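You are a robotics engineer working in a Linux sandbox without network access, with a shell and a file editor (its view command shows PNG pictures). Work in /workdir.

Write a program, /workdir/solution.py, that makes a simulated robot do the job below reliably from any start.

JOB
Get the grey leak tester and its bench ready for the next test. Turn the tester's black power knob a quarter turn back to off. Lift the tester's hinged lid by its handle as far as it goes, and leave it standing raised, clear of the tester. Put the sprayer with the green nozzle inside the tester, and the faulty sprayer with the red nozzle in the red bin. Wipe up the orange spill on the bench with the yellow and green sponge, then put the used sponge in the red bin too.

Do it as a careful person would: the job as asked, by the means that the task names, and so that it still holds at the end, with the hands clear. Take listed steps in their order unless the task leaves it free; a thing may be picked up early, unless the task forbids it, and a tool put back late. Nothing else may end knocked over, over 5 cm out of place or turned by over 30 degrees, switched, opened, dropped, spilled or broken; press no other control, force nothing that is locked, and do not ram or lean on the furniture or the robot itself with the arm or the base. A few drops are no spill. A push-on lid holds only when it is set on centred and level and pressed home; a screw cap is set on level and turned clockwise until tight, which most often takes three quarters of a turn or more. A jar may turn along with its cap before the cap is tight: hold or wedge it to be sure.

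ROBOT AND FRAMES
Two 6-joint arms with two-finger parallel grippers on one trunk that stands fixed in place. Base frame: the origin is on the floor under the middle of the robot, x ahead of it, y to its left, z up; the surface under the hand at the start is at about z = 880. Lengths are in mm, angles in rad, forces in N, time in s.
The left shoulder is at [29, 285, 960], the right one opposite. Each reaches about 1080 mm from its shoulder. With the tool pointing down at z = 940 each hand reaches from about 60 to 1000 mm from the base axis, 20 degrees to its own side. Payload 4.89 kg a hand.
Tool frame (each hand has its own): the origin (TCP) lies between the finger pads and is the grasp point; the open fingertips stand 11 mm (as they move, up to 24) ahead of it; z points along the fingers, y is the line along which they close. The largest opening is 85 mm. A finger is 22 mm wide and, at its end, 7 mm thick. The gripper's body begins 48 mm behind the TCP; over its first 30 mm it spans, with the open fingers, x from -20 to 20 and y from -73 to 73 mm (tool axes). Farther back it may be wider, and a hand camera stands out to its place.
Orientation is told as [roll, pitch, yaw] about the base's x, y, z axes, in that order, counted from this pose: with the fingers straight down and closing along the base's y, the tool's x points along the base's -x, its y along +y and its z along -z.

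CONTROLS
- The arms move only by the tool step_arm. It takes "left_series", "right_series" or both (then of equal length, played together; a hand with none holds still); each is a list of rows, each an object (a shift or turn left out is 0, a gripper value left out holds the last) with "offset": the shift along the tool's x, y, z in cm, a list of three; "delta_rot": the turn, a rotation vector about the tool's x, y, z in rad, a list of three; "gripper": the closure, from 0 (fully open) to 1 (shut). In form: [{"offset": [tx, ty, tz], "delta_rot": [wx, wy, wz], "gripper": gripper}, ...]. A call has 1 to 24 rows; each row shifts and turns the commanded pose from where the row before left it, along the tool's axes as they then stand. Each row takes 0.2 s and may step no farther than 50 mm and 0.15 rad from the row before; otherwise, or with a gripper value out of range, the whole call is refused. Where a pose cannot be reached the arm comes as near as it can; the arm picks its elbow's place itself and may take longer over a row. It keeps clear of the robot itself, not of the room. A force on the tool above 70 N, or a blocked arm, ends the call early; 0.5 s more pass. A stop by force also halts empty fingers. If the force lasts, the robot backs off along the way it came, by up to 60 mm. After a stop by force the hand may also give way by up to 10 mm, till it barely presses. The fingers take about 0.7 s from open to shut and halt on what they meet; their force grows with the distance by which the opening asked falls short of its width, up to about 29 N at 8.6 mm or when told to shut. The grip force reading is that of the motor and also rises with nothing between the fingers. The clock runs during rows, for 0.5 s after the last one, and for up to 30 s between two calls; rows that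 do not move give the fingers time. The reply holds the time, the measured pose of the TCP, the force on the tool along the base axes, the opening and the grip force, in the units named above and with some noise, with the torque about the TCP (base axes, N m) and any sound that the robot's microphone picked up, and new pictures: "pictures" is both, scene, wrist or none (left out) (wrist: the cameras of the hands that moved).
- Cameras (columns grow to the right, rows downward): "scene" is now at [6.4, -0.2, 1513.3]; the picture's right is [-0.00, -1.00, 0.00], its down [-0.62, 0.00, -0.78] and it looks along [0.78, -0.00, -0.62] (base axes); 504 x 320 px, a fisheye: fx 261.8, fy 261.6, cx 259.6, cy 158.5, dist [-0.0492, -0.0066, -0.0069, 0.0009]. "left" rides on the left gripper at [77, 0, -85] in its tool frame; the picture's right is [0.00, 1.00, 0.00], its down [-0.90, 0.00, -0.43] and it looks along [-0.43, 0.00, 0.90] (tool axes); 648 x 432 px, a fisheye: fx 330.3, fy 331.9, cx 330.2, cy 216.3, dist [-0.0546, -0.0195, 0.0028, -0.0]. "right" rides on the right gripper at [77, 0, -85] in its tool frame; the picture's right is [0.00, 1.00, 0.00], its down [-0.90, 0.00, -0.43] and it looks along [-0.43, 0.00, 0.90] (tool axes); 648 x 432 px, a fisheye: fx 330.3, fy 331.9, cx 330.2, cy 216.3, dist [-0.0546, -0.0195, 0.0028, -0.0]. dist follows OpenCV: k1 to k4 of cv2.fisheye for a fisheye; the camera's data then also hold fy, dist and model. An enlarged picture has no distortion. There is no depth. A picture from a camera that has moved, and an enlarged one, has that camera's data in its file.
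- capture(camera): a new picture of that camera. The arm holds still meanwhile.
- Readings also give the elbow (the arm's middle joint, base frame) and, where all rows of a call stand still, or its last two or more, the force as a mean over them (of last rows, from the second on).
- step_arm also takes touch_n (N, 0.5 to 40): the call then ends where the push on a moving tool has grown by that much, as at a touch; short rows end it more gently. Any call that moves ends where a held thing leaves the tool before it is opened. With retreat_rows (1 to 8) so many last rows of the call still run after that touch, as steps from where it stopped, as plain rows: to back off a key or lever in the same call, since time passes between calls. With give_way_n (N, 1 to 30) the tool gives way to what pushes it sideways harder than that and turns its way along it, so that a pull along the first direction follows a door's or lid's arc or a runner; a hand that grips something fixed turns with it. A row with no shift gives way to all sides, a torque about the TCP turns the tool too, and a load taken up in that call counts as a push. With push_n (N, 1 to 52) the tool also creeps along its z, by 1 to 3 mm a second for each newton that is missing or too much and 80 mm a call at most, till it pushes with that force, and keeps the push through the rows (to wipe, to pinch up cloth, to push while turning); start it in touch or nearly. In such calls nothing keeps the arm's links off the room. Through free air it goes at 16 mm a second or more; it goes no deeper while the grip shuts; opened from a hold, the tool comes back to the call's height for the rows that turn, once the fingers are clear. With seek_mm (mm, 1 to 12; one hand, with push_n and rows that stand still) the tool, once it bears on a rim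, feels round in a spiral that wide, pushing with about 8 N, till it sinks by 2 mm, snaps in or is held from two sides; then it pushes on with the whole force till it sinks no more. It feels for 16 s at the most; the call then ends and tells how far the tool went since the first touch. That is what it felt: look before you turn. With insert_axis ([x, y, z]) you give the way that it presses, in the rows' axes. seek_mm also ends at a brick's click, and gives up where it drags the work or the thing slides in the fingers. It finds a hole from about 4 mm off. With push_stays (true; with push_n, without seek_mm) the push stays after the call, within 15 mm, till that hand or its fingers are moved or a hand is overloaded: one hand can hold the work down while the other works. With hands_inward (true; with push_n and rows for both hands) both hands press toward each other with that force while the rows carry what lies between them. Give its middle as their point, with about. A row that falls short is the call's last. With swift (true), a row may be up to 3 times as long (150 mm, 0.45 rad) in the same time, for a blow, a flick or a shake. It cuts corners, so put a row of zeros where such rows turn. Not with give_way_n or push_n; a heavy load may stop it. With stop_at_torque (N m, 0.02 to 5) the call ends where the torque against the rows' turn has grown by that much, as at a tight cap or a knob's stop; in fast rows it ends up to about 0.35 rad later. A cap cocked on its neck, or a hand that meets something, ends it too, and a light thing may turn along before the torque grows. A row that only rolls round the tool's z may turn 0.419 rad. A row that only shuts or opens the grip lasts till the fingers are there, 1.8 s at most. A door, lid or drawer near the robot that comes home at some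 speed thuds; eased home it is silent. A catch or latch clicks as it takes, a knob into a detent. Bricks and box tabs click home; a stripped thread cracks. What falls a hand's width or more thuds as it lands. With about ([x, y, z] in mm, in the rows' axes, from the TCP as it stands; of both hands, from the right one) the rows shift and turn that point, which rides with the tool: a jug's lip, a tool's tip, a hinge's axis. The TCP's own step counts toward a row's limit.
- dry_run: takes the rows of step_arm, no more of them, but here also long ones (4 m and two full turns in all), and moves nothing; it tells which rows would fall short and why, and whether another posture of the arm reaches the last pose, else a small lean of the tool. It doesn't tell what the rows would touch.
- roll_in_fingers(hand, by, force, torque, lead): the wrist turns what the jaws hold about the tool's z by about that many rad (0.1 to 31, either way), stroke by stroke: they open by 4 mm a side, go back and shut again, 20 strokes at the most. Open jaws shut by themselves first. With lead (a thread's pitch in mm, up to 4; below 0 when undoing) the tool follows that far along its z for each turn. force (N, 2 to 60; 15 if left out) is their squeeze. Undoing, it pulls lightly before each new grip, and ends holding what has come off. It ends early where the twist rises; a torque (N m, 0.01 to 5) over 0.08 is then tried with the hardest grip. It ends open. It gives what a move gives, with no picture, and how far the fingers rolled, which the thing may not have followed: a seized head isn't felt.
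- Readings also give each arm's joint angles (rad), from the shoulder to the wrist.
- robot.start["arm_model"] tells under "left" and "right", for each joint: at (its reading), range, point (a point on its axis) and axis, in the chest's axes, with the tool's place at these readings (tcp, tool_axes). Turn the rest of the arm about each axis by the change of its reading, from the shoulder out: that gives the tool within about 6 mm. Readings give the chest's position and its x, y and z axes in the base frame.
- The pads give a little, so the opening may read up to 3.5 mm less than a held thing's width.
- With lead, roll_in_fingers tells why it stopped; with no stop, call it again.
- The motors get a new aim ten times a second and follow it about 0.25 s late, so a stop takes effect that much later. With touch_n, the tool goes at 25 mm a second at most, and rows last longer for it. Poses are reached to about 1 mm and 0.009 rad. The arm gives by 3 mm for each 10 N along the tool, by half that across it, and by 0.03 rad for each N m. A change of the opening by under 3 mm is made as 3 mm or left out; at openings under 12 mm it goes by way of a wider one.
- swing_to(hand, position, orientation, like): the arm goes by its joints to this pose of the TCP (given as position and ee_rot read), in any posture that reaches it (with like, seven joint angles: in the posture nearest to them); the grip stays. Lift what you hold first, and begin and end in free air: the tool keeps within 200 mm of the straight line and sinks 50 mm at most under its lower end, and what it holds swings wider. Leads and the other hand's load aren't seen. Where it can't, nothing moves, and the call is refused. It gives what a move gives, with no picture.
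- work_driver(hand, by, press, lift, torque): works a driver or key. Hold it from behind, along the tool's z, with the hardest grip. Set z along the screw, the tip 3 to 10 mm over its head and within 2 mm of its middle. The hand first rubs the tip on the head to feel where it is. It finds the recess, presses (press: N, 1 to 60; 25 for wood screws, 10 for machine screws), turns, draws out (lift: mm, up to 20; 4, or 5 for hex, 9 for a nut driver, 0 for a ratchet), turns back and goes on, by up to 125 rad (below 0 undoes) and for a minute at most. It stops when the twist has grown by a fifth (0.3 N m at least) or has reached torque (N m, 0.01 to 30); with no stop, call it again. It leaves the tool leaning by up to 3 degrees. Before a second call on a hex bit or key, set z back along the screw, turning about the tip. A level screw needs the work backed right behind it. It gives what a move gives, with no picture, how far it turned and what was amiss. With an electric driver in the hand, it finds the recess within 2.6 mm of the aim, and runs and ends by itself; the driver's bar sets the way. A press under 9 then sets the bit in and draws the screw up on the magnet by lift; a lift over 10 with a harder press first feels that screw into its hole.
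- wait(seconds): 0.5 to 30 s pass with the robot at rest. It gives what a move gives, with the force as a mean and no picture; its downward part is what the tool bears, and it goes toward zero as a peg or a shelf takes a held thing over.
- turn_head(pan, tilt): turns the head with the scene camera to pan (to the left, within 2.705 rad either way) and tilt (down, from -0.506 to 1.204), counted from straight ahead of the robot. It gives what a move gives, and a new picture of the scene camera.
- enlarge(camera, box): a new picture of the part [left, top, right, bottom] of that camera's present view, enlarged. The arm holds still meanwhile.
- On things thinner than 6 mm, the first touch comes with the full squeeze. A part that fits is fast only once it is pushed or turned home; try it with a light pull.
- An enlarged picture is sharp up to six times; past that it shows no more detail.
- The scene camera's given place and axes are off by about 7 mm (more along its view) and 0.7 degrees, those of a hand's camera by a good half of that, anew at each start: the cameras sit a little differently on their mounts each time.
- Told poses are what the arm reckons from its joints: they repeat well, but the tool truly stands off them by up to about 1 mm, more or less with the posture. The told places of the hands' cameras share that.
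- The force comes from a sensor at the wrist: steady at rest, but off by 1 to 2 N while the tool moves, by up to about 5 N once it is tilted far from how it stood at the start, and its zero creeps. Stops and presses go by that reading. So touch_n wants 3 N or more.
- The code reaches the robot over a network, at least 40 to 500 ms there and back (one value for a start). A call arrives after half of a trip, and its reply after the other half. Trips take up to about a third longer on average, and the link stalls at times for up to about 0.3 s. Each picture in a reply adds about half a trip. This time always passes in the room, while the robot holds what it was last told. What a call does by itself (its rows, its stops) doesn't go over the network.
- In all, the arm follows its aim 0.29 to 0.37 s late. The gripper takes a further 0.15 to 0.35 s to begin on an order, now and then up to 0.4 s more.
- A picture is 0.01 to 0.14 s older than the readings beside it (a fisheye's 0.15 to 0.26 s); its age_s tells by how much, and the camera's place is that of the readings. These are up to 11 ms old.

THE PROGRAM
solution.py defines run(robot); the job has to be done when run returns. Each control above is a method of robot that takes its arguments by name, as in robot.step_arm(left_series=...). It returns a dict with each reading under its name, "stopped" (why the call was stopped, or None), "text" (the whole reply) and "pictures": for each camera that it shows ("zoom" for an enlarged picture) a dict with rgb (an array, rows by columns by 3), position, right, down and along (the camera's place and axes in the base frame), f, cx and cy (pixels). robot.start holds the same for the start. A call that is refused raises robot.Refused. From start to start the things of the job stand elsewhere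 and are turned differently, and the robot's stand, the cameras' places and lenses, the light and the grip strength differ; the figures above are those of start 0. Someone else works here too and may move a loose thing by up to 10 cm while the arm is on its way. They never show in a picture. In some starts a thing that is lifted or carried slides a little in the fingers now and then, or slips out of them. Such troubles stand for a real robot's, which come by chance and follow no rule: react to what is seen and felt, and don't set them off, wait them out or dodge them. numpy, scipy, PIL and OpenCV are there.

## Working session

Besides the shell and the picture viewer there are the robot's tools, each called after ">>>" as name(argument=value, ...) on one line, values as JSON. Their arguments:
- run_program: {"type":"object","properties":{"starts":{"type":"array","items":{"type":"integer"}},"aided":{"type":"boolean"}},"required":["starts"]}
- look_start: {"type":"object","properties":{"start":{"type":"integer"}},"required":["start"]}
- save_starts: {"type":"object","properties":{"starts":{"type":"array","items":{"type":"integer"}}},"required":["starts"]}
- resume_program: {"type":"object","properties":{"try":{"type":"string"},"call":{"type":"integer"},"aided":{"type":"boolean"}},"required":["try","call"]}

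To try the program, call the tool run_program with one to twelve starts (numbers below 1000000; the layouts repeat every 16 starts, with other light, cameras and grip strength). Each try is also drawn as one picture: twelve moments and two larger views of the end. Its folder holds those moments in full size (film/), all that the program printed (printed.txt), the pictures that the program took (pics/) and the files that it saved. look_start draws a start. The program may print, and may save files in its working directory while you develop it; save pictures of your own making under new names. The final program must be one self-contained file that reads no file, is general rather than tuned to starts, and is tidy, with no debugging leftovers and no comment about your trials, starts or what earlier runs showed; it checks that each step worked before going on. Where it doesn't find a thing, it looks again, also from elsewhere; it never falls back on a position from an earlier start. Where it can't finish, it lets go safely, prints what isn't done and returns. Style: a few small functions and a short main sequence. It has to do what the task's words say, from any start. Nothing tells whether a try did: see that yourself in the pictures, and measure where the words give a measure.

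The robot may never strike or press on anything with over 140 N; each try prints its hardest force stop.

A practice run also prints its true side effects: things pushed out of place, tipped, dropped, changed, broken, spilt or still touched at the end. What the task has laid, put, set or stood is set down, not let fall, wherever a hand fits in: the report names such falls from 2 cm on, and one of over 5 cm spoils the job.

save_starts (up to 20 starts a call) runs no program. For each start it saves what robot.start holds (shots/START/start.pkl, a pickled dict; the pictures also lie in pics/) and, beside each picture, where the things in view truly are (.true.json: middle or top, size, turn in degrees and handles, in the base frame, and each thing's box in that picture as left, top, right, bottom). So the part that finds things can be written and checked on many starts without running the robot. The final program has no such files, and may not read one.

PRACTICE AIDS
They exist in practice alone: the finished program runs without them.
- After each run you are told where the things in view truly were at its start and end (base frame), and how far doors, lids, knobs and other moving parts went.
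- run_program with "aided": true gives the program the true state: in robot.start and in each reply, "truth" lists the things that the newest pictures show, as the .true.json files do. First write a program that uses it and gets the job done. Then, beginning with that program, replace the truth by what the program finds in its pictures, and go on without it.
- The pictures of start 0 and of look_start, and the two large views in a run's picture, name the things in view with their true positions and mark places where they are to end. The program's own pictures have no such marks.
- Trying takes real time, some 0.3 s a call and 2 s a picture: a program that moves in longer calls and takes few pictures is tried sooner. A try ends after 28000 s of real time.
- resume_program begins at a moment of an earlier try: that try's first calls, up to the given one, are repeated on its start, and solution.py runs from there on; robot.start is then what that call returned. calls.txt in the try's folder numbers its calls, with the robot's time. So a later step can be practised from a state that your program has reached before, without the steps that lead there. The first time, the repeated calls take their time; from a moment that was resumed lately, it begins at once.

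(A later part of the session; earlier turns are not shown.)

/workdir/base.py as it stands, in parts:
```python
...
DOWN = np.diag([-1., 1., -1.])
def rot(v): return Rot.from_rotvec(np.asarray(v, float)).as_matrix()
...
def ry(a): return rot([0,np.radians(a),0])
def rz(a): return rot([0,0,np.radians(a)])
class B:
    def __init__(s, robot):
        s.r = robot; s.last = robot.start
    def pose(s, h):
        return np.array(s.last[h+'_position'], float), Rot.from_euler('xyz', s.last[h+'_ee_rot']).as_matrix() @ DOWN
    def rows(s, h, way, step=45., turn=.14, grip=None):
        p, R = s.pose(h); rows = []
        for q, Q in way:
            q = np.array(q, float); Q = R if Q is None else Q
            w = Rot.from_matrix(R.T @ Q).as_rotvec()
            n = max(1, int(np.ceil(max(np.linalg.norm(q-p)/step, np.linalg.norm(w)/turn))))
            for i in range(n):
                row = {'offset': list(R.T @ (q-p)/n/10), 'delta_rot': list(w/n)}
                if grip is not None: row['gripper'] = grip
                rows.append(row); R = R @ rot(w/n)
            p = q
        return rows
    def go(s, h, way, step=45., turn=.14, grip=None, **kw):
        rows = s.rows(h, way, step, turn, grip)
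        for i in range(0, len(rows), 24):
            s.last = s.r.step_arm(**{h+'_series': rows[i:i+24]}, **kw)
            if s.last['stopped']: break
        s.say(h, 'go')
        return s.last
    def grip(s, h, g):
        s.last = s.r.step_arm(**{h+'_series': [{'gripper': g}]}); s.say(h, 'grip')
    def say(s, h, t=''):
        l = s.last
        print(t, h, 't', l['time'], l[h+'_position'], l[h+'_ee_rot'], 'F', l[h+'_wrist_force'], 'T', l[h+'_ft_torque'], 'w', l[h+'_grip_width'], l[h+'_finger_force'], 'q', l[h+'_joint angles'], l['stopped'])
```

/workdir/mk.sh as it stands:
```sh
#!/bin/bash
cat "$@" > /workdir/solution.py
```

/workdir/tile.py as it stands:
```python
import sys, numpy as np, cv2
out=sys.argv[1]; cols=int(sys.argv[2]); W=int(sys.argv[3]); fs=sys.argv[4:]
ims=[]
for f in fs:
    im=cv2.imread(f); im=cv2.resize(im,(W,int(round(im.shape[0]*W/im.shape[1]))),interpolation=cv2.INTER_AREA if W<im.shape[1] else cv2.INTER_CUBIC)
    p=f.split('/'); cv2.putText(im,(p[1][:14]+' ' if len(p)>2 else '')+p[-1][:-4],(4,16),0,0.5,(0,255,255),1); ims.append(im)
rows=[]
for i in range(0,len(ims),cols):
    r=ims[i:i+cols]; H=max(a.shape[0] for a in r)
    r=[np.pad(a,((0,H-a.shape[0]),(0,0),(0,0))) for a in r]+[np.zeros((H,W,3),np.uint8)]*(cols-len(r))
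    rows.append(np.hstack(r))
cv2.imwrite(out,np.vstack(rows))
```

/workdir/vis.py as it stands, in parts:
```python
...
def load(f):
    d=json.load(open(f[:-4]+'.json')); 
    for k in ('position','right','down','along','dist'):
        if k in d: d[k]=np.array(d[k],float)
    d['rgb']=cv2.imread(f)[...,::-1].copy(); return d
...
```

View /workdir/v/a.png

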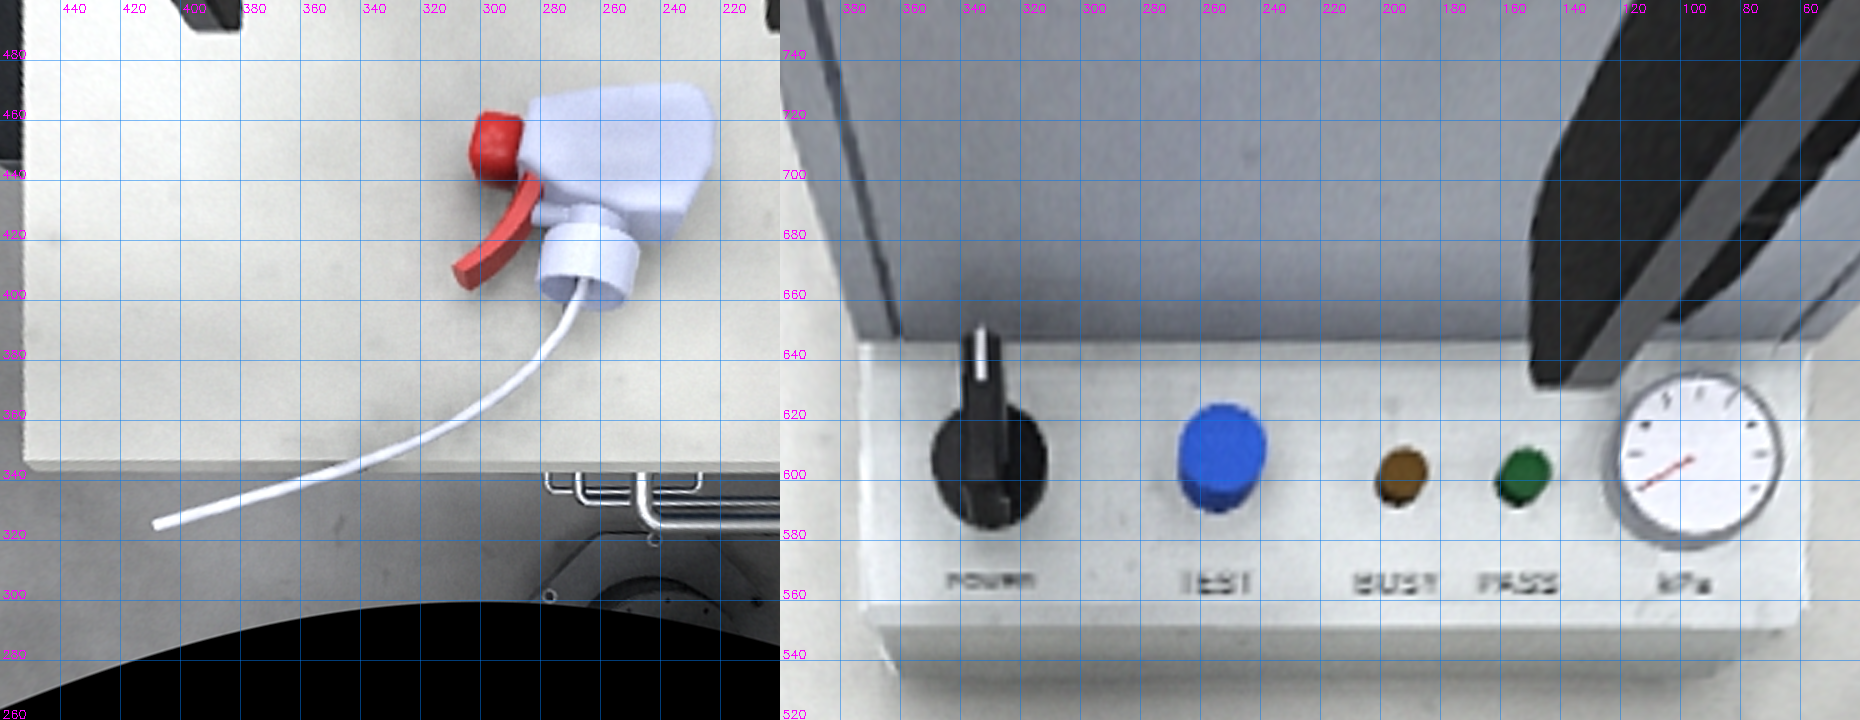

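```bash
cd /workdir; cat > kin.py <<'E'
import numpy as np, pickle
from base import *
from scipy.optimize import least_squares
d0=pickle.load(open('/workdir/shots/0/start.pkl','rb')); M=d0['arm_model']; CH=np.array([0,0,960.])
J=[0,1,3,4,5,6]
def fk(h,q,full=False):
    m=M[h]; R=np.eye(3); t=np.zeros(3); pts=[]; axs=[]
    for j in J:
        p=np.array(m['point'][j]); a=np.array(m['axis'][j]); a=a/np.linalg.norm(a)
        pts.append(R@p+t+CH); axs.append(R@a)
        Q=rot(a*(q[j]-m['at'][j])); t=t+R@(p-Q@p); R=R@Q
    P=R@np.array(m['tcp'])+t+CH; T=R@np.array(m['tool_axes']).T
    return (P,T,np.array(pts),np.array(axs)) if full else (P,T)
def ik(h,P,T,q0=None):
    q=np.array(M[h]['at'] if q0 is None else q0,float); rg=np.array(M[h]['range'])
    for i in range(200):
        p,R,pts,axs=fk(h,q,True)
        e=np.r_[P-p,200*Rot.from_matrix(T@R.T).as_rotvec()]
        if np.linalg.norm(e)<.05: break
        Jm=np.vstack([np.cross(axs,p-pts).T,200*axs.T])
        dq=np.linalg.solve(Jm.T@Jm+25*np.eye(6),Jm.T@e); dq*=min(1,.25/np.abs(dq).max())
        q[J]+=dq; q=np.clip(q,rg[:,0],rg[:,1])
    return q,np.linalg.norm(e)
def stretch(h,P,T):
    "shoulder-to-wrist1 distance (max 817) for the start posture"
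    s=1 if h=='left' else -1
    w=np.asarray(P,float)-242.2*T[:,2]-np.array([60,420*s,960.])
    r=np.hypot(w[0],w[1]); a=np.arctan2(w[1],w[0])+s*np.arcsin(127/r)
    n=np.array([-np.sin(a),np.cos(a),0]); u=np.cross(n,T[:,2]); u/=np.linalg.norm(u)
    v=w+u*100; v=v-n*(v@n)
    return np.linalg.norm(v)
if __name__=='__main__':
    print(fk('left',[-0.188, -0.257, 0.0, 2.585, 3.103, 1.44, -0.134],True))
    print(fk('right',[-0.103, 0.393, 0.0, 1.773, 3.093, 0.304, -0.621]))
    for h,P,T in [('left',[900,200,1100],DOWN),('right',[900,-100,1100],ry(-30)@DOWN),('right',[500,300,950],DOWN)]:
        q,e=ik(h,np.array(P,float),T); pts=fk(h,q,True)[2]; print(q.round(2),e,stretch(h,P,T),np.sqrt(425**2+392**2+2*425*392*np.cos(q[3])))
    for px,py in [(775,270),(875,170),(875,270),(925,170),(975,220),(975,270)]:
        print(px,py)
        for phi,back,dy in [(-5,15,0),(-30,15,50),(-40,15,50)]:
            o=[]
            for th in range(50,101,5):
                L=ry(th); H=np.array([px,py+dy,1114])+L@np.array([-210,0,35]); T=ry(th+phi-90)@DOWN
                o.append(int(stretch('left',H-back*T[:,2],T)))
            print('  ',phi,o)
E
python3 kin.py
```

```text
(array([ 499.95593669,  335.14606835, 1000.33003111]), array([[-7.08303811e-01, -9.49460228e-04,  7.05907370e-01],
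       [ 6.50455976e-05,  9.99999048e-01,  1.41046723e-03],
       [-7.05907974e-01,  1.04508216e-03, -7.08303075e-01]]), array([[  60.        ,  420.        ,  960.        ],
       [  85.79274096,  284.45065654,  960.        ],
       [ -44.79371798,  392.96125204, 1371.00026448],
       [ 235.14814573,  446.20502544, 1101.77124759],
       [ 258.8533196 ,  321.42095569, 1101.74538484],
       [ 399.72761626,  334.90318109, 1100.91946788]]), array([[ 0.00000000e+00,  0.00000000e+00, -1.00000000e+00],
       [-1.86835800e-01,  9.82391156e-01,  0.00000000e+00],
       [-1.86835800e-01,  9.82391156e-01, -1.19355056e-18],
       [ 1.86835800e-01, -9.82391156e-01, -2.27869278e-17],
       [ 7.01820300e-01,  1.33475506e-01,  6.99737490e-01],
       [-7.05907211e-01, -1.41046691e-03,  7.08302915e-01]]))
(array([ 699.61024398, -119.28762265, 1169.24560703]), array([[-6.18334110e-02, -9.39729255e-01,  3.36283784e-01],
       [-1.68793199e-01,  3.41923997e-01,  9.24448714e-01],
       [-9.83714458e-01,  3.97249451e-04, -1.79760709e-01]]))
[ 0.13 -0.01  0.    2.69 -1.15  1.62  0.07] 808.6356583318656 849.7935067699084 186.91695629320705
[0.25 0.77 0.   0.81 2.09 1.69 0.22] 0.011559116140820964 752.1324442643357 751.1158702106827
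[0.86 0.93 0.   0.69 1.62 1.57 0.86] 0.001346053726862952 770.0325152167978 768.9957902470543
775 270
   -5 [576, 616, 656, 695, 734, 772, 809, 845, 879, 912, 944]
   -30 [462, 498, 534, 571, 609, 646, 682, 718, 754, 788, 821]
   -40 [433, 464, 497, 532, 566, 602, 637, 672, 706, 740, 773]
875 170
   -5 [669, 707, 747, 786, 824, 862, 900, 936, 972, 1006, 1038]
   -30 [563, 595, 629, 664, 700, 736, 772, 808, 843, 878, 912]
   -40 [541, 569, 598, 630, 662, 696, 730, 764, 798, 832, 865]
875 270
   -5 [642, 682, 723, 763, 803, 842, 880, 917, 953, 988, 1021]
   -30 [538, 572, 607, 644, 681, 718, 755, 791, 828, 863, 897]
   -40 [514, 543, 574, 607, 641, 676, 711, 746, 781, 816, 850]
925 170
   -5 [704, 743, 782, 821, 860, 899, 937, 974, 1010, 1044, 1078]
   -30 [602, 634, 667, 702, 738, 774, 810, 846, 882, 917, 951]
   -40 [582, 609, 638, 669, 701, 734, 768, 803, 837, 871, 905]
975 220
   -5 [727, 767, 806, 846, 886, 926, 964, 1002, 1039, 1075, 1109]
   -30 [630, 662, 695, 730, 766, 803, 840, 876, 913, 948, 983]
   -40 [611, 638, 667, 698, 730, 764, 798, 833, 868, 902, 937]
975 270
   -5 [716, 756, 797, 837, 877, 917, 956, 994, 1032, 1067, 1102]
   -30 [621, 653, 687, 723, 759, 796, 833, 870, 906, 942, 978]
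   -40 [601, 628, 658, 689, 722, 756, 791, 826, 861, 896, 930]
```

```bash
cd /workdir; cat > e2.py <<'E'
def T(r,name):
    for t in r.get('truth',{}).get('things',[]) if isinstance(r.get('truth'),dict) else r.get('truth',[]):
        if t['name']==name: return t
def run(robot):
    b = B(robot)
    print(robot.start['truth'])
    robot.turn_head(pan=0.3, tilt=0.5)
    k = np.array(T(robot.start,'tester power switch')['pivot']); hinge=np.array(T(robot.start,'tester lid')['pivot'])
    R = ry(-25)@DOWN; z=R[:,2]; g = k+[0,0,24]-16*z
    b.go('left', [(g-z*150, R),(g-z*40,R)], grip=0.6)
    robot.capture(camera='left')
    b.go('left', [(g,R)], step=10, touch_n=8)
    b.grip('left',1.0)
    robot.capture(camera='left')
    for i in range(1,7):
        r=b.go('left', [(g,R@rz(-15*i))], turn=0.07); print(r['text'].split('head pan')[1])
    r=robot.capture(camera='left'); print(T(r,'tester power switch'))
    robot.enlarge(camera='scene', box=[180,100,330,280])
    r=b.go('left', [(g,R@rz(-95))], turn=0.03, stop_at_torque=0.3); print(r['text'].split('head pan')[1])
    b.grip('left',0.7)
    b.go('left', [(g-z*120,None)])
    r=robot.capture(camera='left'); print(T(r,'tester power switch'))
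    def P(th,phi,back=14):
        Q=ry(th+phi-90)@rz(-90)@DOWN
        return hinge+ry(th)@np.array([-210,0,35.])-back*Q[:,2], Q
    p,Q=P(0,45)
    b.go('left', [(p-Q[:,2]*170,Q),(p-Q[:,2]*60,Q)], grip=0.6)
    robot.capture(camera='left')
    b.go('left', [(p,Q)], step=10, touch_n=8)
    b.grip('left',1.0)
    robot.capture(camera='left')
    for th in (5,10,20,30,40):
        b.go('left',[P(th-2.5,45-th+2.5),P(th,45-th)],step=10)
    r=robot.capture(camera='scene'); print(T(r,'tester lid'))
    b.last=robot.wait(seconds=1); b.say('left')
    b.grip('left',0.5)
    b.last=robot.wait(seconds=3); b.say('left')
    r=robot.capture(camera='scene'); print(T(r,'tester lid'))
    robot.capture(camera='left')
    robot.enlarge(camera='scene', box=[180,50,360,230])
E
./mk.sh base.py e2.py
```

```text
(no output)
```

>>> run_program(starts=[0], aided=true)

```text
start 0: the program ran to its end; ended at 51 s after 36 calls; force stops 0; side effects: tester lid was not taken as far as it goes; sponge was laid on the spill, not wiped over it; picture: runs/003_start0/film.png
truly, at the start (base frame, mm): tester power switch middle [598.0, 335.0, 944.0], turned to 90.0 degrees (shut 0.0, open 90.0); tester lid middle [755.0, 220.0, 1109.0], turned to -0.0 degrees (shut 0.0, open 100.0); green tipped sprayer middle [446.0, 61.0, 891.0], turned -95.0 degrees; red tipped sprayer middle [389.0, 325.0, 891.0], turned -90.0 degrees; red reject bin top [835.0, -150.0, 883.0], turned -90.0 degrees; sponge middle [706.0, -399.0, 896.0]
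truly, at the end (base frame, mm): tester power switch middle [598.0, 335.0, 944.0], turned to -0.0 degrees (shut 0.0, open 90.0); tester lid middle [755.0, 220.0, 1109.0], turned to -0.0 degrees (shut 0.0, open 100.0); green tipped sprayer middle [446.0, 61.0, 891.0], turned -95.0 degrees; red tipped sprayer middle [389.0, 325.0, 891.0], turned -90.0 degrees; red reject bin top [835.0, -150.0, 883.0], turned -90.0 degrees; sponge middle [706.0, -399.0, 896.0]; test button middle [598.0, 260.0, 936.0], slid to -0.0 (shut 0.0, open 4.0); sprayer trigger middle [421.0, 297.0, 892.0], turned to -0.0 degrees (shut 0.0, open 20.0); sprayer trigger middle [476.0, 30.0, 892.0], turned to -0.0 degrees (shut 0.0, open 20.0)
truly, parts that move: tester power switch turns from 0 (shut) to 90 (open) degrees: 90 at the start, -0 to 90 on the way, -0 at the end; tester lid turns from 0 (shut) to 100 (open) degrees: -0 at the start, -0 to -0 on the way, -0 at the end; test button slides from 0 (shut) to 4 (open) mm: -0 at the start, -0 to -0 on the way, -0 at the end; sprayer trigger turns from 0 (shut) to 20 (open) degrees: -0 at the start, -0 to -0 on the way, -0 at the end; sprayer trigger turns from 0 (shut) to 20 (open) degrees: -0 at the start, -0 to -0 on the way, -0 at the end; top drawer slides from 0 (shut) to 420 (open) mm: 0 at the start, 0 to 0 on the way, 0 at the end
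302, 1.504, 1.449] None
{'name': 'tester power switch', 'centre': [598.0, 335.0, 944.0], 'handles': [[598.0, 335.0, 951.0]], 'moves': 'turns', 'axis': [0.0, 0.0, -1.0], 'pivot': [598.0, 335.0, 931.0], 'now': -0.0, 'shut_open': [0.0, 90.0]}
go left t 31.6 [558.7, 273.1, 1149.6] [0.18, 0.613, 3.136] F [2.4, -1.4, 1.6] T [0.16, 0.43, 0.02] w 34.0 0.1 q [-0.087, -0.272, 0.0, 2.053, 2.375, 1.339, 3.065] None
go left t 33.2 [559.7, 273.5, 1149.6] [0.19, 0.616, -3.14] F [2.0, -1.9, 0.9] T [0.2, 0.33, 0.07] w 34.0 0.0 q [-0.093, -0.272, 0.0, 2.054, 2.381, 1.328, 3.065] None
grip left t 34.9 [559.7, 273.4, 1149.7] [0.19, 0.616, -3.14] F [1.9, -1.5, 0.9] T [0.16, 0.3, 0.04] w 0.0 22.5 q [-0.093, -0.272, 0.0, 2.054, 2.381, 1.328, 3.065] None
go left t 36.6 [559.3, 274.3, 1149.7] [0.19, 0.616, -3.14] F [2.1, -1.2, 0.9] T [0.13, 0.31, 0.01] w 0.0 22.1 q [-0.096, -0.274, 0.0, 2.056, 2.379, 1.326, 3.063] None
go left t 37.7 [560.3, 275.6, 1149.8] [0.201, 0.611, -3.133] F [1.5, -1.1, 1.9] T [0.15, 0.34, 0.03] w 0.0 22.3 q [-0.103, -0.274, 0.0, 2.053, 2.372, 1.316, 3.061] None
go left t 38.9 [560.3, 275.5, 1149.6] [0.201, 0.611, -3.133] F [1.5, -0.9, 1.9] T [0.12, 0.32, 0.0] w 0.0 22.4 q [-0.103, -0.272, 0.0, 2.053, 2.374, 1.316, 3.061] None
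go left t 40.1 [560.9, 277.1, 1150.7] [0.211, 0.614, -3.128] F [1.3, -1.5, 0.9] T [0.17, 0.22, 0.06] w 0.0 22.2 q [-0.11, -0.274, 0.0, 2.054, 2.374, 1.306, 3.06] None
go left t 41.2 [561.9, 277.3, 1151.8] [0.211, 0.614, -3.128] F [1.7, -2.1, 1.1] T [0.24, 0.3, 0.09] w 0.0 22.6 q [-0.112, -0.272, 0.0, 2.049, 2.37, 1.304, 3.06] None
{'name': 'tester lid', 'centre': [755.0, 220.0, 1109.0], 'handles': [[665.0, 220.0, 1149.0]], 'moves': 'turns', 'axis': [0.0, 1.0, 0.0], 'pivot': [875.0, 220.0, 1114.0], 'now': -0.0, 'shut_open': [0.0, 100.0]}
 left t 43.5 [561.9, 277.3, 1151.7] [0.211, 0.614, -3.128] F [1.7, -2.4, 1.0] T [0.27, 0.29, 0.11] w 0.0 21.8 q [-0.112, -0.272, 0.0, 2.049, 2.372, 1.304, 3.06] None
grip left t 45.2 [562.4, 277.5, 1151.9] [0.211, 0.614, -3.128] F [1.7, -1.7, 0.6] T [0.19, 0.25, 0.06] w 42.4 0.1 q [-0.112, -0.272, 0.0, 2.049, 2.372, 1.304, 3.06] None
 left t 49.1 [562.4, 277.5, 1151.9] [0.211, 0.614, -3.128] F [1.8, -1.8, 0.3] T [0.17, 0.22, 0.06] w 42.4 0.0 q [-0.112, -0.272, 0.0, 2.049, 2.372, 1.304, 3.06] None
{'name': 'tester lid', 'centre': [755.0, 220.0, 1109.0], 'handles': [[665.0, 220.0, 1149.0]], 'moves': 'turns', 'axis': [0.0, 1.0, 0.0], 'pivot': [875.0, 220.0, 1114.0], 'now': -0.0, 'shut_open': [0.0, 100.0]}
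```

```bash
cd /workdir; cut -c1-260 runs/003_start0/printed.txt | sed -n 2,40p; ls runs/003_start0/pics/*.png; P=runs/003_start0/pics; python3 tile.py v/a.png 3 520 $(ls $P/*.png | grep -v 000_ | sed -n 2,7p)
```

```text
go left t 5.2 [574.0, 335.7, 1005.3] [0.0, -0.436, -0.005] F [1.5, -0.9, 1.0] T [0.08, 0.26, 0.03] w 33.6 0.1 q [-0.124, -0.068, 0.0, 2.178, 2.543, 1.518, -0.115] None
go left t 8.4 [590.7, 334.6, 969.1] [0.0, -0.438, 0.004] F [1.1, -0.9, 1.0] T [0.09, 0.21, 0.03] w 33.6 0.1 q [-0.113, 0.033, 0.0, 2.192, 2.66, 1.525, -0.099] None
grip left t 10.1 [590.8, 334.9, 969.1] [0.002, -0.438, 0.004] F [0.9, 1.3, 1.0] T [0.08, 0.07, 0.03] w 12.0 28.8 q [-0.113, 0.033, 0.0, 2.192, 2.66, 1.525, -0.099] None
go left t 12.4 [591.0, 335.0, 969.4] [-0.099, -0.421, 0.278] F [0.2, 1.2, 1.2] T [0.79, 0.27, 0.0] w 13.2 28.9 q [-0.106, 0.035, 0.0, 2.185, 2.649, 1.541, 0.157] None
, tilt: [0.302, 0.497]
go left t 14.2 [591.0, 335.6, 969.9] [-0.229, -0.373, 0.567] F [0.6, 3.2, 1.6] T [0.6, 0.59, 0.01] w 14.8 28.7 q [-0.117, 0.031, 0.0, 2.189, 2.655, 1.524, 0.419] None
, tilt: [0.302, 0.497]
go left t 15.9 [591.2, 336.1, 969.9] [-0.313, -0.3, 0.836] F [-0.8, 6.0, 3.3] T [0.76, 0.49, 0.01] w 16.0 28.8 q [-0.115, 0.033, 0.0, 2.185, 2.646, 1.527, 0.682] None
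, tilt: [0.302, 0.497]
go left t 17.6 [591.4, 336.3, 969.7] [-0.382, -0.209, 1.09] F [-1.2, 8.0, 3.7] T [0.73, 0.69, 0.06] w 17.2 28.5 q [-0.119, 0.033, 0.0, 2.189, 2.651, 1.52, 0.942] None
, tilt: [0.302, 0.497]
go left t 19.5 [590.9, 336.3, 969.0] [-0.421, -0.117, 1.339] F [-0.5, 13.9, 1.2] T [0.87, 0.71, 0.17] w 17.6 28.5 q [-0.112, 0.035, 0.0, 2.19, 2.66, 1.534, 1.21] None
, tilt: [0.302, 0.497]
go left t 21.2 [590.4, 336.1, 968.2] [-0.431, 0.002, 1.567] F [-3.4, 15.6, 0.3] T [0.82, 0.78, 0.14] w 17.6 29.5 q [-0.119, 0.033, 0.0, 2.19, 2.653, 1.52, 1.461] None
, tilt: [0.302, 0.497]
heard: click
{'name': 'tester power switch', 'centre': [598.0, 335.0, 944.0], 'handles': [[598.0, 335.0, 951.0]], 'moves': 'turns', 'axis': [0.0, 0.0, -1.0], 'pivot': [598.0, 335.0, 931.0], 'now': 0.2, 'shut_open': [0.0, 90.0]}
go left t 23.4 [590.5, 336.1, 968.4] [-0.424, 0.012, 1.571] F [1.7, 0.2, 1.6] T [0.16, 0.45, -0.04] w 17.2 28.4 q [-0.124, 0.031, 0.0, 2.187, 2.639, 1.51, 1.463] stopped in row 3 (left hand): the torque grew by the amount asked; the commanded pose is now the m
, tilt: [0.302, 0.497]
stopped in row 3 (left hand): the torque grew by the amount asked; the commanded pose is now the measured one
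grip left t 24.9 [590.4, 336.1, 968.4] [-0.433, 0.009, 1.569] F [0.8, -1.2, 0.4] T [0.15, 0.13, 0.04] w 25.2 0.0 q [-0.124, 0.031, 0.0, 2.192, 2.653, 1.51, 1.461] None
go left t 26.5 [540.2, 334.8, 1078.3] [-0.435, 0.011, 1.569] F [1.3, -1.3, 0.2] T [0.17, 0.2, 0.02] w 25.2 0.3 q [-0.138, -0.243, 0.0, 2.114, 2.302, 1.504, 1.449] None
{'name': 'tester power switch', 'centre': [598.0, 335.0, 944.0], 'handles': [[598.0, 335.0, 951.0]], 'moves': 'turns', 'axis': [0.0, 0.0, -1.0], 'pivot': [598.0, 335.0, 931.0], 'now': -0.0, 'shut_open': [0.0, 90.0]}
go left t 31.6 [558.7, 273.1, 1149.6] [0.18, 0.613, 3.136] F [2.4, -1.4, 1.6] T [0.16, 0.43, 0.02] w 34.0 0.1 q [-0.087, -0.272, 0.0, 2.053, 2.375, 1.339, 3.065] None
go left t 33.2 [559.7, 273.5, 1149.6] [0.19, 0.616, -3.14] F [2.0, -1.9, 0.9] T [0.2, 0.33, 0.07] w 34.0 0.0 q [-0.093, -0.272, 0.0, 2.054, 2.381, 1.328, 3.065] None
grip left t 34.9 [559.7, 273.4, 1149.7] [0.19, 0.616, -3.14] F [1.9, -1.5, 0.9] T [0.16, 0.3, 0.04] w 0.0 22.5 q [-0.093, -0.272, 0.0, 2.054, 2.381, 1.328, 3.065] None
go left t 36.6 [559.3, 274.3, 1149.7] [0.19, 0.616, -3.14] F [2.1, -1.2, 0.9] T [0.13, 0.31, 0.01] w 0.0 22.1 q [-0.096, -0.274, 0.0, 2.056, 2.379, 1.326, 3.063] None
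go left t 37.7 [560.3, 275.6, 1149.8] [0.201, 0.611, -3.133] F [1.5, -1.1, 1.9] T [0.15, 0.34, 0.03] w 0.0 22.3 q [-0.103, -0.274, 0.0, 2.053, 2.372, 1.316, 3.061] None
go left t 38.9 [560.3, 275.5, 1149.6] [0.201, 0.611, -3.133] F [1.5, -0.9, 1.9] T [0.12, 0.32, 0.0] w 0.0 22.4 q [-0.103, -0.272, 0.0, 2.053, 2.374, 1.316, 3.061] None
go left t 40.1 [560.9, 277.1, 1150.7] [0.211, 0.614, -3.128] F [1.3, -1.5, 0.9] T [0.17, 0.22, 0.06] w 0.0 22.2 q [-0.11, -0.274, 0.0, 2.054, 2.374, 1.306, 3.06] None
go left t 41.2 [561.9, 277.3, 1151.8] [0.211, 0.614, -3.128] F [1.7, -2.1, 1.1] T [0.24, 0.3, 0.09] w 0.0 22.6 q [-0.112, -0.272, 0.0, 2.049, 2.37, 1.304, 3.06] None
{'name': 'tester lid', 'centre': [755.0, 220.0, 1109.0], 'handles': [[665.0, 220.0, 1149.0]], 'moves': 'turns', 'axis': [0.0, 1.0, 0.0], 'pivot': [875.0, 220.0, 1114.0], 'now': -0.0, 'shut_open': [0.0, 100.0]}
 left t 43.5 [561.9, 277.3, 1151.7] [0.211, 0.614, -3.128] F [1.7, -2.4, 1.0] T [0.27, 0.29, 0.11] w 0.0 21.8 q [-0.112, -0.272, 0.0, 2.049, 2.372, 1.304, 3.06] None
grip left t 45.2 [562.4, 277.5, 1151.9] [0.211, 0.614, -3.128] F [1.7, -1.7, 0.6] T [0.19, 0.25, 0.06] w 42.4 0.1 q [-0.112, -0.272, 0.0, 2.049, 2.372, 1.304, 3.06] None
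 left t 49.1 [562.4, 277.5, 1151.9] [0.211, 0.614, -3.128] F [1.8, -1.8, 0.3] T [0.17, 0.22, 0.06] w 42.4 0.0 q [-0.112, -0.272, 0.0, 2.049, 2.372, 1.304, 3.06] None
{'name': 'tester lid', 'centre': [755.0, 220.0, 1109.0], 'handles': [[665.0, 220.0, 1149.0]], 'moves': 'turns', 'axis': [0.0, 1.0, 0.0], 'pivot': [875.0, 220.0, 1114.0], 'now': -0.0, 'shut_open': [0.0, 100.0]}
runs/003_start0/pics/000_left.png
runs/003_start0/pics/000_right.png
runs/003_start0/pics/000_scene.png
runs/003_start0/pics/001_scene.png
runs/003_start0/pics/003_left.png
runs/003_start0/pics/007_left.png
runs/003_start0/pics/016_left.png
runs/003_start0/pics/017_zoom.png
runs/003_start0/pics/022_left.png
runs/003_start0/pics/026_left.png
runs/003_start0/pics/029_left.png
runs/003_start0/pics/036_scene.png
runs/003_start0/pics/041_scene.png
runs/003_start0/pics/042_left.png
runs/003_start0/pics/043_zoom.png
```

View /workdir/v/a.png

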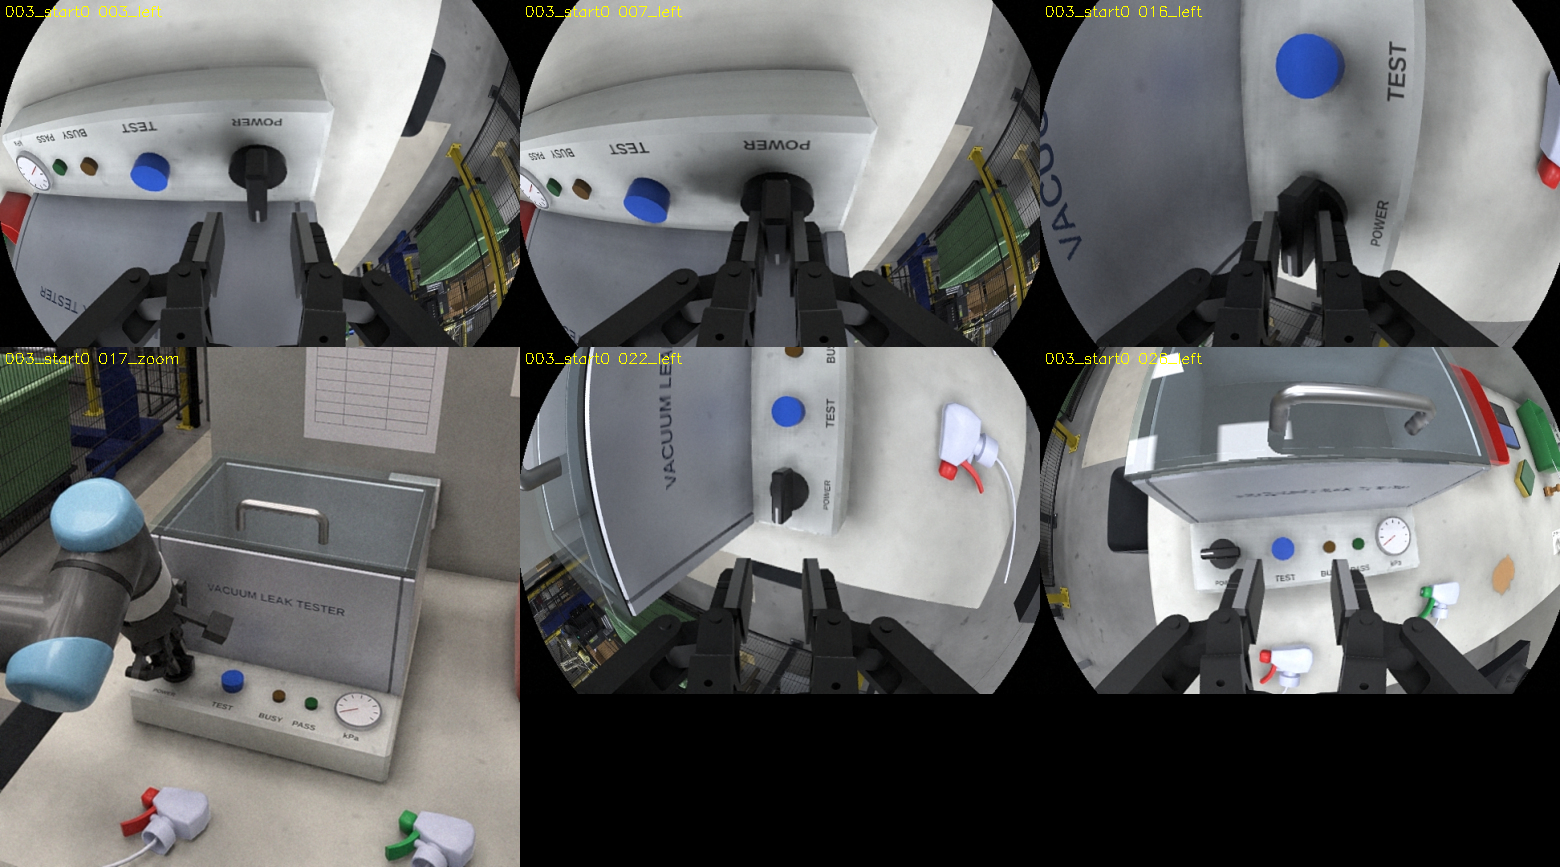

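```bash
cd /workdir; sed -n 14,24p runs/003_start0/calls.txt
python3 - <<'E'
s=open('base.py').read()
s=s.replace("s.r = robot; s.last = robot.start","s.r = robot; s.last = robot.start; s.cmd={h:s.pose(h) for h in ('left','right')}")
s=s.replace("p, R = s.pose(h); rows = []","p, R = s.cmd[h]; rows = []")
s=s.replace("        return rows\n","        s.cmd[h]=(p,R)\n        return rows\n")
s=s.replace("            if s.last['stopped']: break\n","            if s.last['stopped']:\n                s.cmd[h]=s.pose(h); break\n")
s=s.replace("l['stopped'])","l['stopped'], l['text'].split('head pan')[1].split('\\n')[1:] if not l['stopped'] else '')")
s+='''
def T(r,name):
    for t in r.get('truth',{}).get('things',[]) if isinstance(r.get('truth'),dict) else r.get('truth',[]):
        if t['name']==name: return t
'''
open('base.py','w').write(s)
E
cat > e3.py <<'E'
def run(robot):
    b = B(robot)
    hinge=np.array([875,220,1114.])
    def P(th,phi,back=14):
        Q=ry(th+phi-90)@rz(90)@DOWN
        return hinge+ry(th)@np.array([-210,0,35.])-back*Q[:,2], Q
    p,Q=P(0,45)
    b.go('left', [(p-Q[:,2]*170,Q),(p-Q[:,2]*60,Q)], grip=0.6)
    robot.capture(camera='left')
    b.go('left', [(p,Q)], step=10, touch_n=8)
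    b.grip('left',1.0)
    robot.capture(camera='left')
    for th in (5,10,20,30,40):
        b.go('left',[P(th-2.5,45-th+2.5),P(th,45-th)],step=10)
    r=robot.capture(camera='scene'); print(T(r,'tester lid'))
    b.last=robot.wait(seconds=1); b.say('left')
    b.grip('left',0.5)
    b.last=robot.wait(seconds=3); b.say('left')
    r=robot.capture(camera='scene'); print(T(r,'tester lid'))
    robot.capture(camera='left')
    robot.enlarge(camera='scene', box=[180,50,360,230])
E
./mk.sh base.py e3.py
```

```text
14 21.9 s enlarge
15 23.4 s step_arm
16 24.9 s step_arm
17 26.5 s step_arm
18 26.8 s capture
19 30.3 s step_arm
20 31.6 s step_arm
21 31.9 s capture
22 33.2 s step_arm
23 34.9 s step_arm
24 35.2 s capture
```

>>> resume_program(try="003_start0", call=17, aided=true)

```text
start 0: the program ran to its end; ended at 53 s after 17 calls; force stops 0; side effects: tester lid is still touched; tester lid was not taken as far as it goes; sponge was laid on the spill, not wiped over it; picture: runs/004_start0/film.png
truly, at the start (base frame, mm): tester power switch middle [598.0, 335.0, 944.0], turned to 90.0 degrees (shut 0.0, open 90.0); tester lid middle [755.0, 220.0, 1109.0], turned to -0.0 degrees (shut 0.0, open 100.0); green tipped sprayer middle [446.0, 61.0, 891.0], turned -95.0 degrees; red tipped sprayer middle [389.0, 325.0, 891.0], turned -90.0 degrees; red reject bin top [835.0, -150.0, 883.0], turned -90.0 degrees; sponge middle [706.0, -399.0, 896.0]
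truly, at the end (base frame, mm): tester power switch middle [598.0, 335.0, 944.0], turned to -0.0 degrees (shut 0.0, open 90.0); tester lid middle [774.0, 220.0, 1179.0], turned to 35.5 degrees (shut 0.0, open 100.0); green tipped sprayer middle [446.0, 61.0, 891.0], turned -95.0 degrees; tester chamber top [757.0, 220.0, 932.0], turned -90.0 degrees; red tipped sprayer middle [389.0, 325.0, 891.0], turned -90.0 degrees; red reject bin top [835.0, -150.0, 883.0], turned -90.0 degrees; sponge middle [706.0, -399.0, 896.0]; test button middle [598.0, 260.0, 936.0], slid to -0.0 (shut 0.0, open 4.0)
truly, parts that move: tester power switch turns from 0 (shut) to 90 (open) degrees: 90 at the start, -0 to 90 on the way, -0 at the end; tester lid turns from 0 (shut) to 100 (open) degrees: -0 at the start, -0 to 39.9 on the way, 35.5 at the end; test button slides from 0 (shut) to 4 (open) mm: -0 at the start, -0 to -0 on the way, -0 at the end; sprayer trigger turns from 0 (shut) to 20 (open) degrees: -0 at the start, -0 to -0 on the way, -0 at the end; sprayer trigger turns from 0 (shut) to 20 (open) degrees: -0 at the start, -0 to -0 on the way, -0 at the end; top drawer slides from 0 (shut) to 420 (open) mm: 0 at the start, 0 to 0 on the way, 0 at the end
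go left t 29.2 [613.3, 219.3, 1200.7] [-0.779, -0.002, 1.571] F [1.9, -1.3, 2.3] T [0.11, 0.44, 0.09] w 34.0 0.0 q [0.168, -0.103, 0.0, 1.878, 2.546, 1.689, 1.689] None []
go left t 33.0 [656.0, 219.5, 1158.7] [-0.78, -0.002, 1.571] F [2.1, -1.4, 0.8] T [0.11, 0.32, 0.09] w 34.0 0.0 q [0.152, 0.019, 0.0, 1.874, 2.667, 1.679, 1.679] None []
grip left t 34.8 [655.1, 219.6, 1157.8] [-0.777, -0.004, 1.567] F [-1.1, -1.2, 1.3] T [0.17, 0.44, -0.01] w 12.0 28.8 q [0.152, 0.017, 0.0, 1.876, 2.665, 1.677, 1.676] None []
go left t 36.7 [658.0, 219.6, 1172.3] [-0.761, -0.005, 1.565] F [-7.5, -1.1, -8.6] T [0.22, 0.71, -0.06] w 12.0 29.3 q [0.15, 0.014, 0.0, 1.831, 2.601, 1.672, 1.672] None []
go left t 38.0 [662.6, 219.6, 1190.1] [-0.759, -0.003, 1.564] F [-10.9, 0.6, -7.1] T [0.16, 0.61, -0.16] w 12.0 28.6 q [0.147, 0.014, 0.0, 1.784, 2.552, 1.67, 1.67] None []
go left t 39.8 [677.1, 219.7, 1226.4] [-0.761, -0.003, 1.562] F [-12.6, 0.3, -3.9] T [0.18, 0.75, -0.18] w 12.0 29.0 q [0.141, 0.031, 0.0, 1.674, 2.461, 1.665, 1.665] None []
go left t 41.5 [698.1, 219.7, 1258.8] [-0.764, -0.003, 1.562] F [-12.2, 1.9, -2.5] T [0.17, 0.62, -0.18] w 12.0 29.2 q [0.136, 0.072, 0.0, 1.55, 2.381, 1.662, 1.66] None []
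go left t 43.3 [725.0, 219.6, 1285.0] [-0.766, -0.003, 1.56] F [-10.1, 0.3, -1.4] T [0.17, 0.62, -0.22] w 12.0 28.7 q [0.129, 0.129, 0.0, 1.419, 2.311, 1.656, 1.655] None []
{'name': 'tester lid', 'centre': [780.0, 220.0, 1187.0], 'handles': [[736.0, 220.0, 1275.0]], 'moves': 'turns', 'axis': [0.0, 1.0, 0.0], 'pivot': [875.0, 220.0, 1114.0], 'now': 39.8, 'shut_open': [0.0, 100.0]}
 left t 45.6 [725.3, 219.6, 1285.3] [-0.768, -0.003, 1.562] F [-8.2, 0.2, -1.2] T [0.15, 0.65, -0.21] w 12.0 28.7 q [0.129, 0.129, 0.0, 1.419, 2.313, 1.656, 1.655] None []
grip left t 47.7 [725.2, 219.5, 1284.9] [-0.768, -0.003, 1.561] F [1.3, -1.5, -1.4] T [0.11, 0.25, 0.05] w 42.8 0.8 q [0.129, 0.129, 0.0, 1.421, 2.313, 1.656, 1.653] None []
 left t 51.5 [725.1, 219.5, 1284.7] [-0.766, -0.005, 1.56] F [0.1, -1.7, -3.0] T [0.11, 0.24, 0.04] w 42.8 1.7 q [0.129, 0.129, 0.0, 1.421, 2.313, 1.656, 1.653] None []
{'name': 'tester lid', 'centre': [774.0, 220.0, 1179.0], 'handles': [[724.0, 220.0, 1264.0]], 'moves': 'turns', 'axis': [0.0, 1.0, 0.0], 'pivot': [875.0, 220.0, 1114.0], 'now': 35.5, 'shut_open': [0.0, 100.0]}
```

```bash
cd /workdir; tail -19 runs/004_start0/calls.txt | tr '\n' ';'; P=runs/004_start0/pics; ls $P/*.png;  python3 tile.py v/a.png 2 640 $(ls $P/*.png | tail -6 | grep -v scene)
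```

```text
16 24.9 s step_arm;17 26.5 s step_arm;18 29.2 s step_arm;19 29.5 s capture;20 33.0 s step_arm;21 34.8 s step_arm;22 35.1 s capture;23 36.7 s step_arm;24 38.0 s step_arm;25 39.8 s step_arm;26 41.5 s step_arm;27 43.3 s step_arm;28 43.6 s capture;29 45.6 s wait;30 47.7 s step_arm;31 51.5 s wait;32 51.8 s capture;33 52.3 s capture;34 52.7 s enlarge;runs/004_start0/pics/025_left.png
runs/004_start0/pics/029_left.png
runs/004_start0/pics/037_scene.png
runs/004_start0/pics/042_scene.png
runs/004_start0/pics/043_left.png
runs/004_start0/pics/044_zoom.png
```

View /workdir/v/a.png

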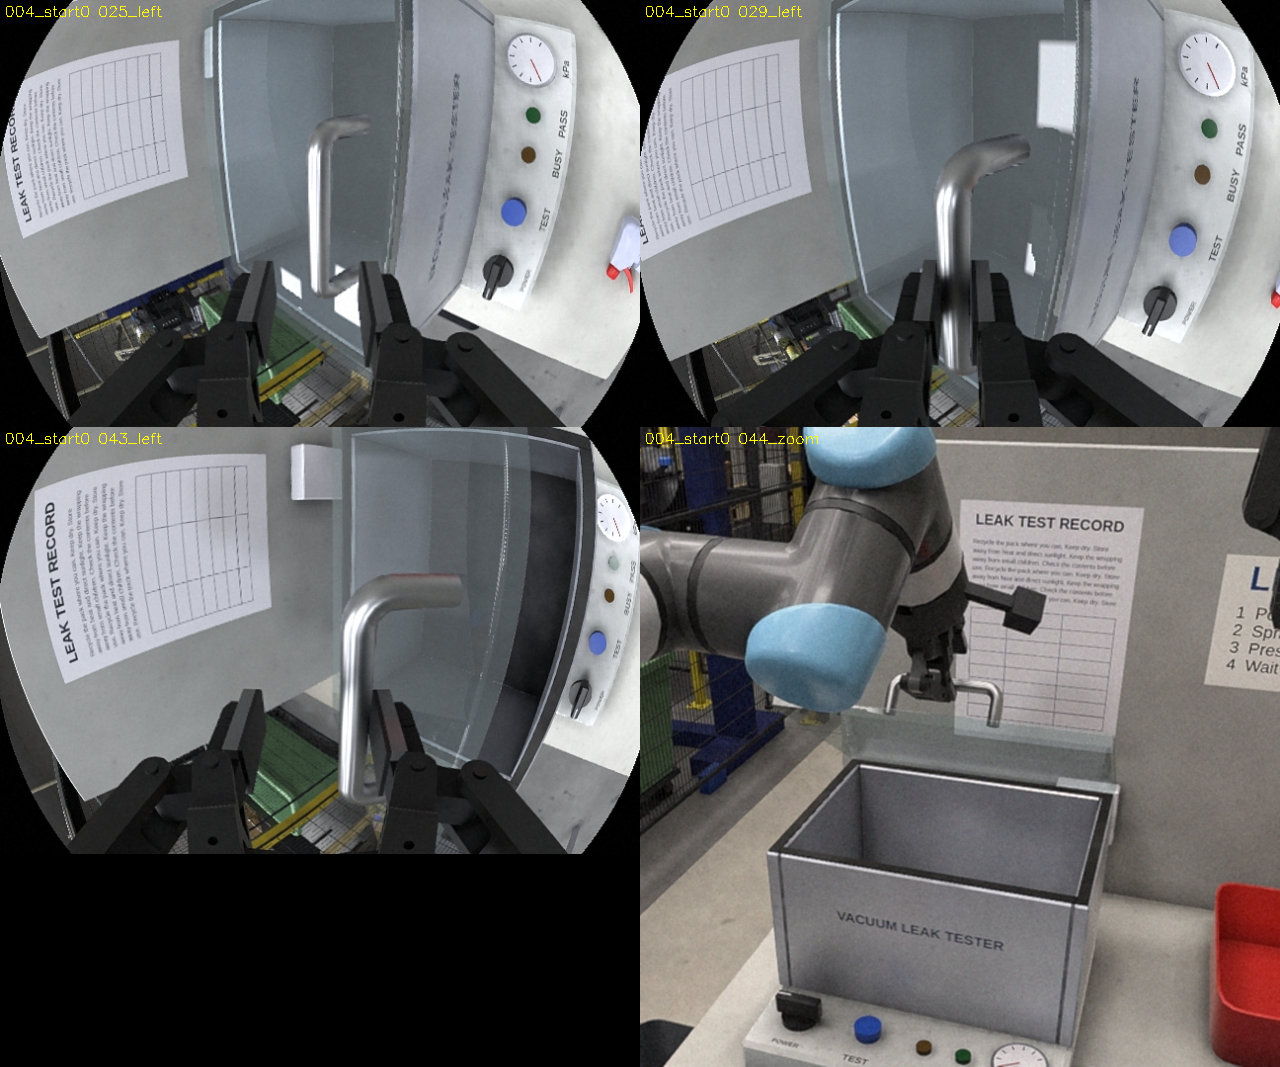

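```bash
cd /workdir; cat > e3.py <<'E'
def run(robot):
    b = B(robot)
    hinge=np.array([875,220,1114.])
    def P(th,phi,back=17):
        Q=ry(th+phi-90)@rz(90)@DOWN
        return hinge+ry(th)@np.array([-210,0,35.])-back*Q[:,2], Q
    b.go('left',[P(40,5)],step=10)
    b.grip('left',1.0)
    for th,phi in ((50,0),(58,-5),(64,-10),(70,-15),(74,-20),(78,-25)):
        b.go('left',[P(th-4,phi+2),P(th,phi)],step=10)
        b.last=robot.wait(seconds=0.5); b.say('left')
        b.grip('left',0.72)
        b.last=robot.wait(seconds=2); b.say('left')
        r=robot.capture(camera='left'); print(th,phi,T(r,'tester lid')['now'])
        b.grip('left',1.0)
    robot.enlarge(camera='scene', box=[180,30,360,210])
E
./mk.sh base.py e3.py
```

```text
(no output)
```

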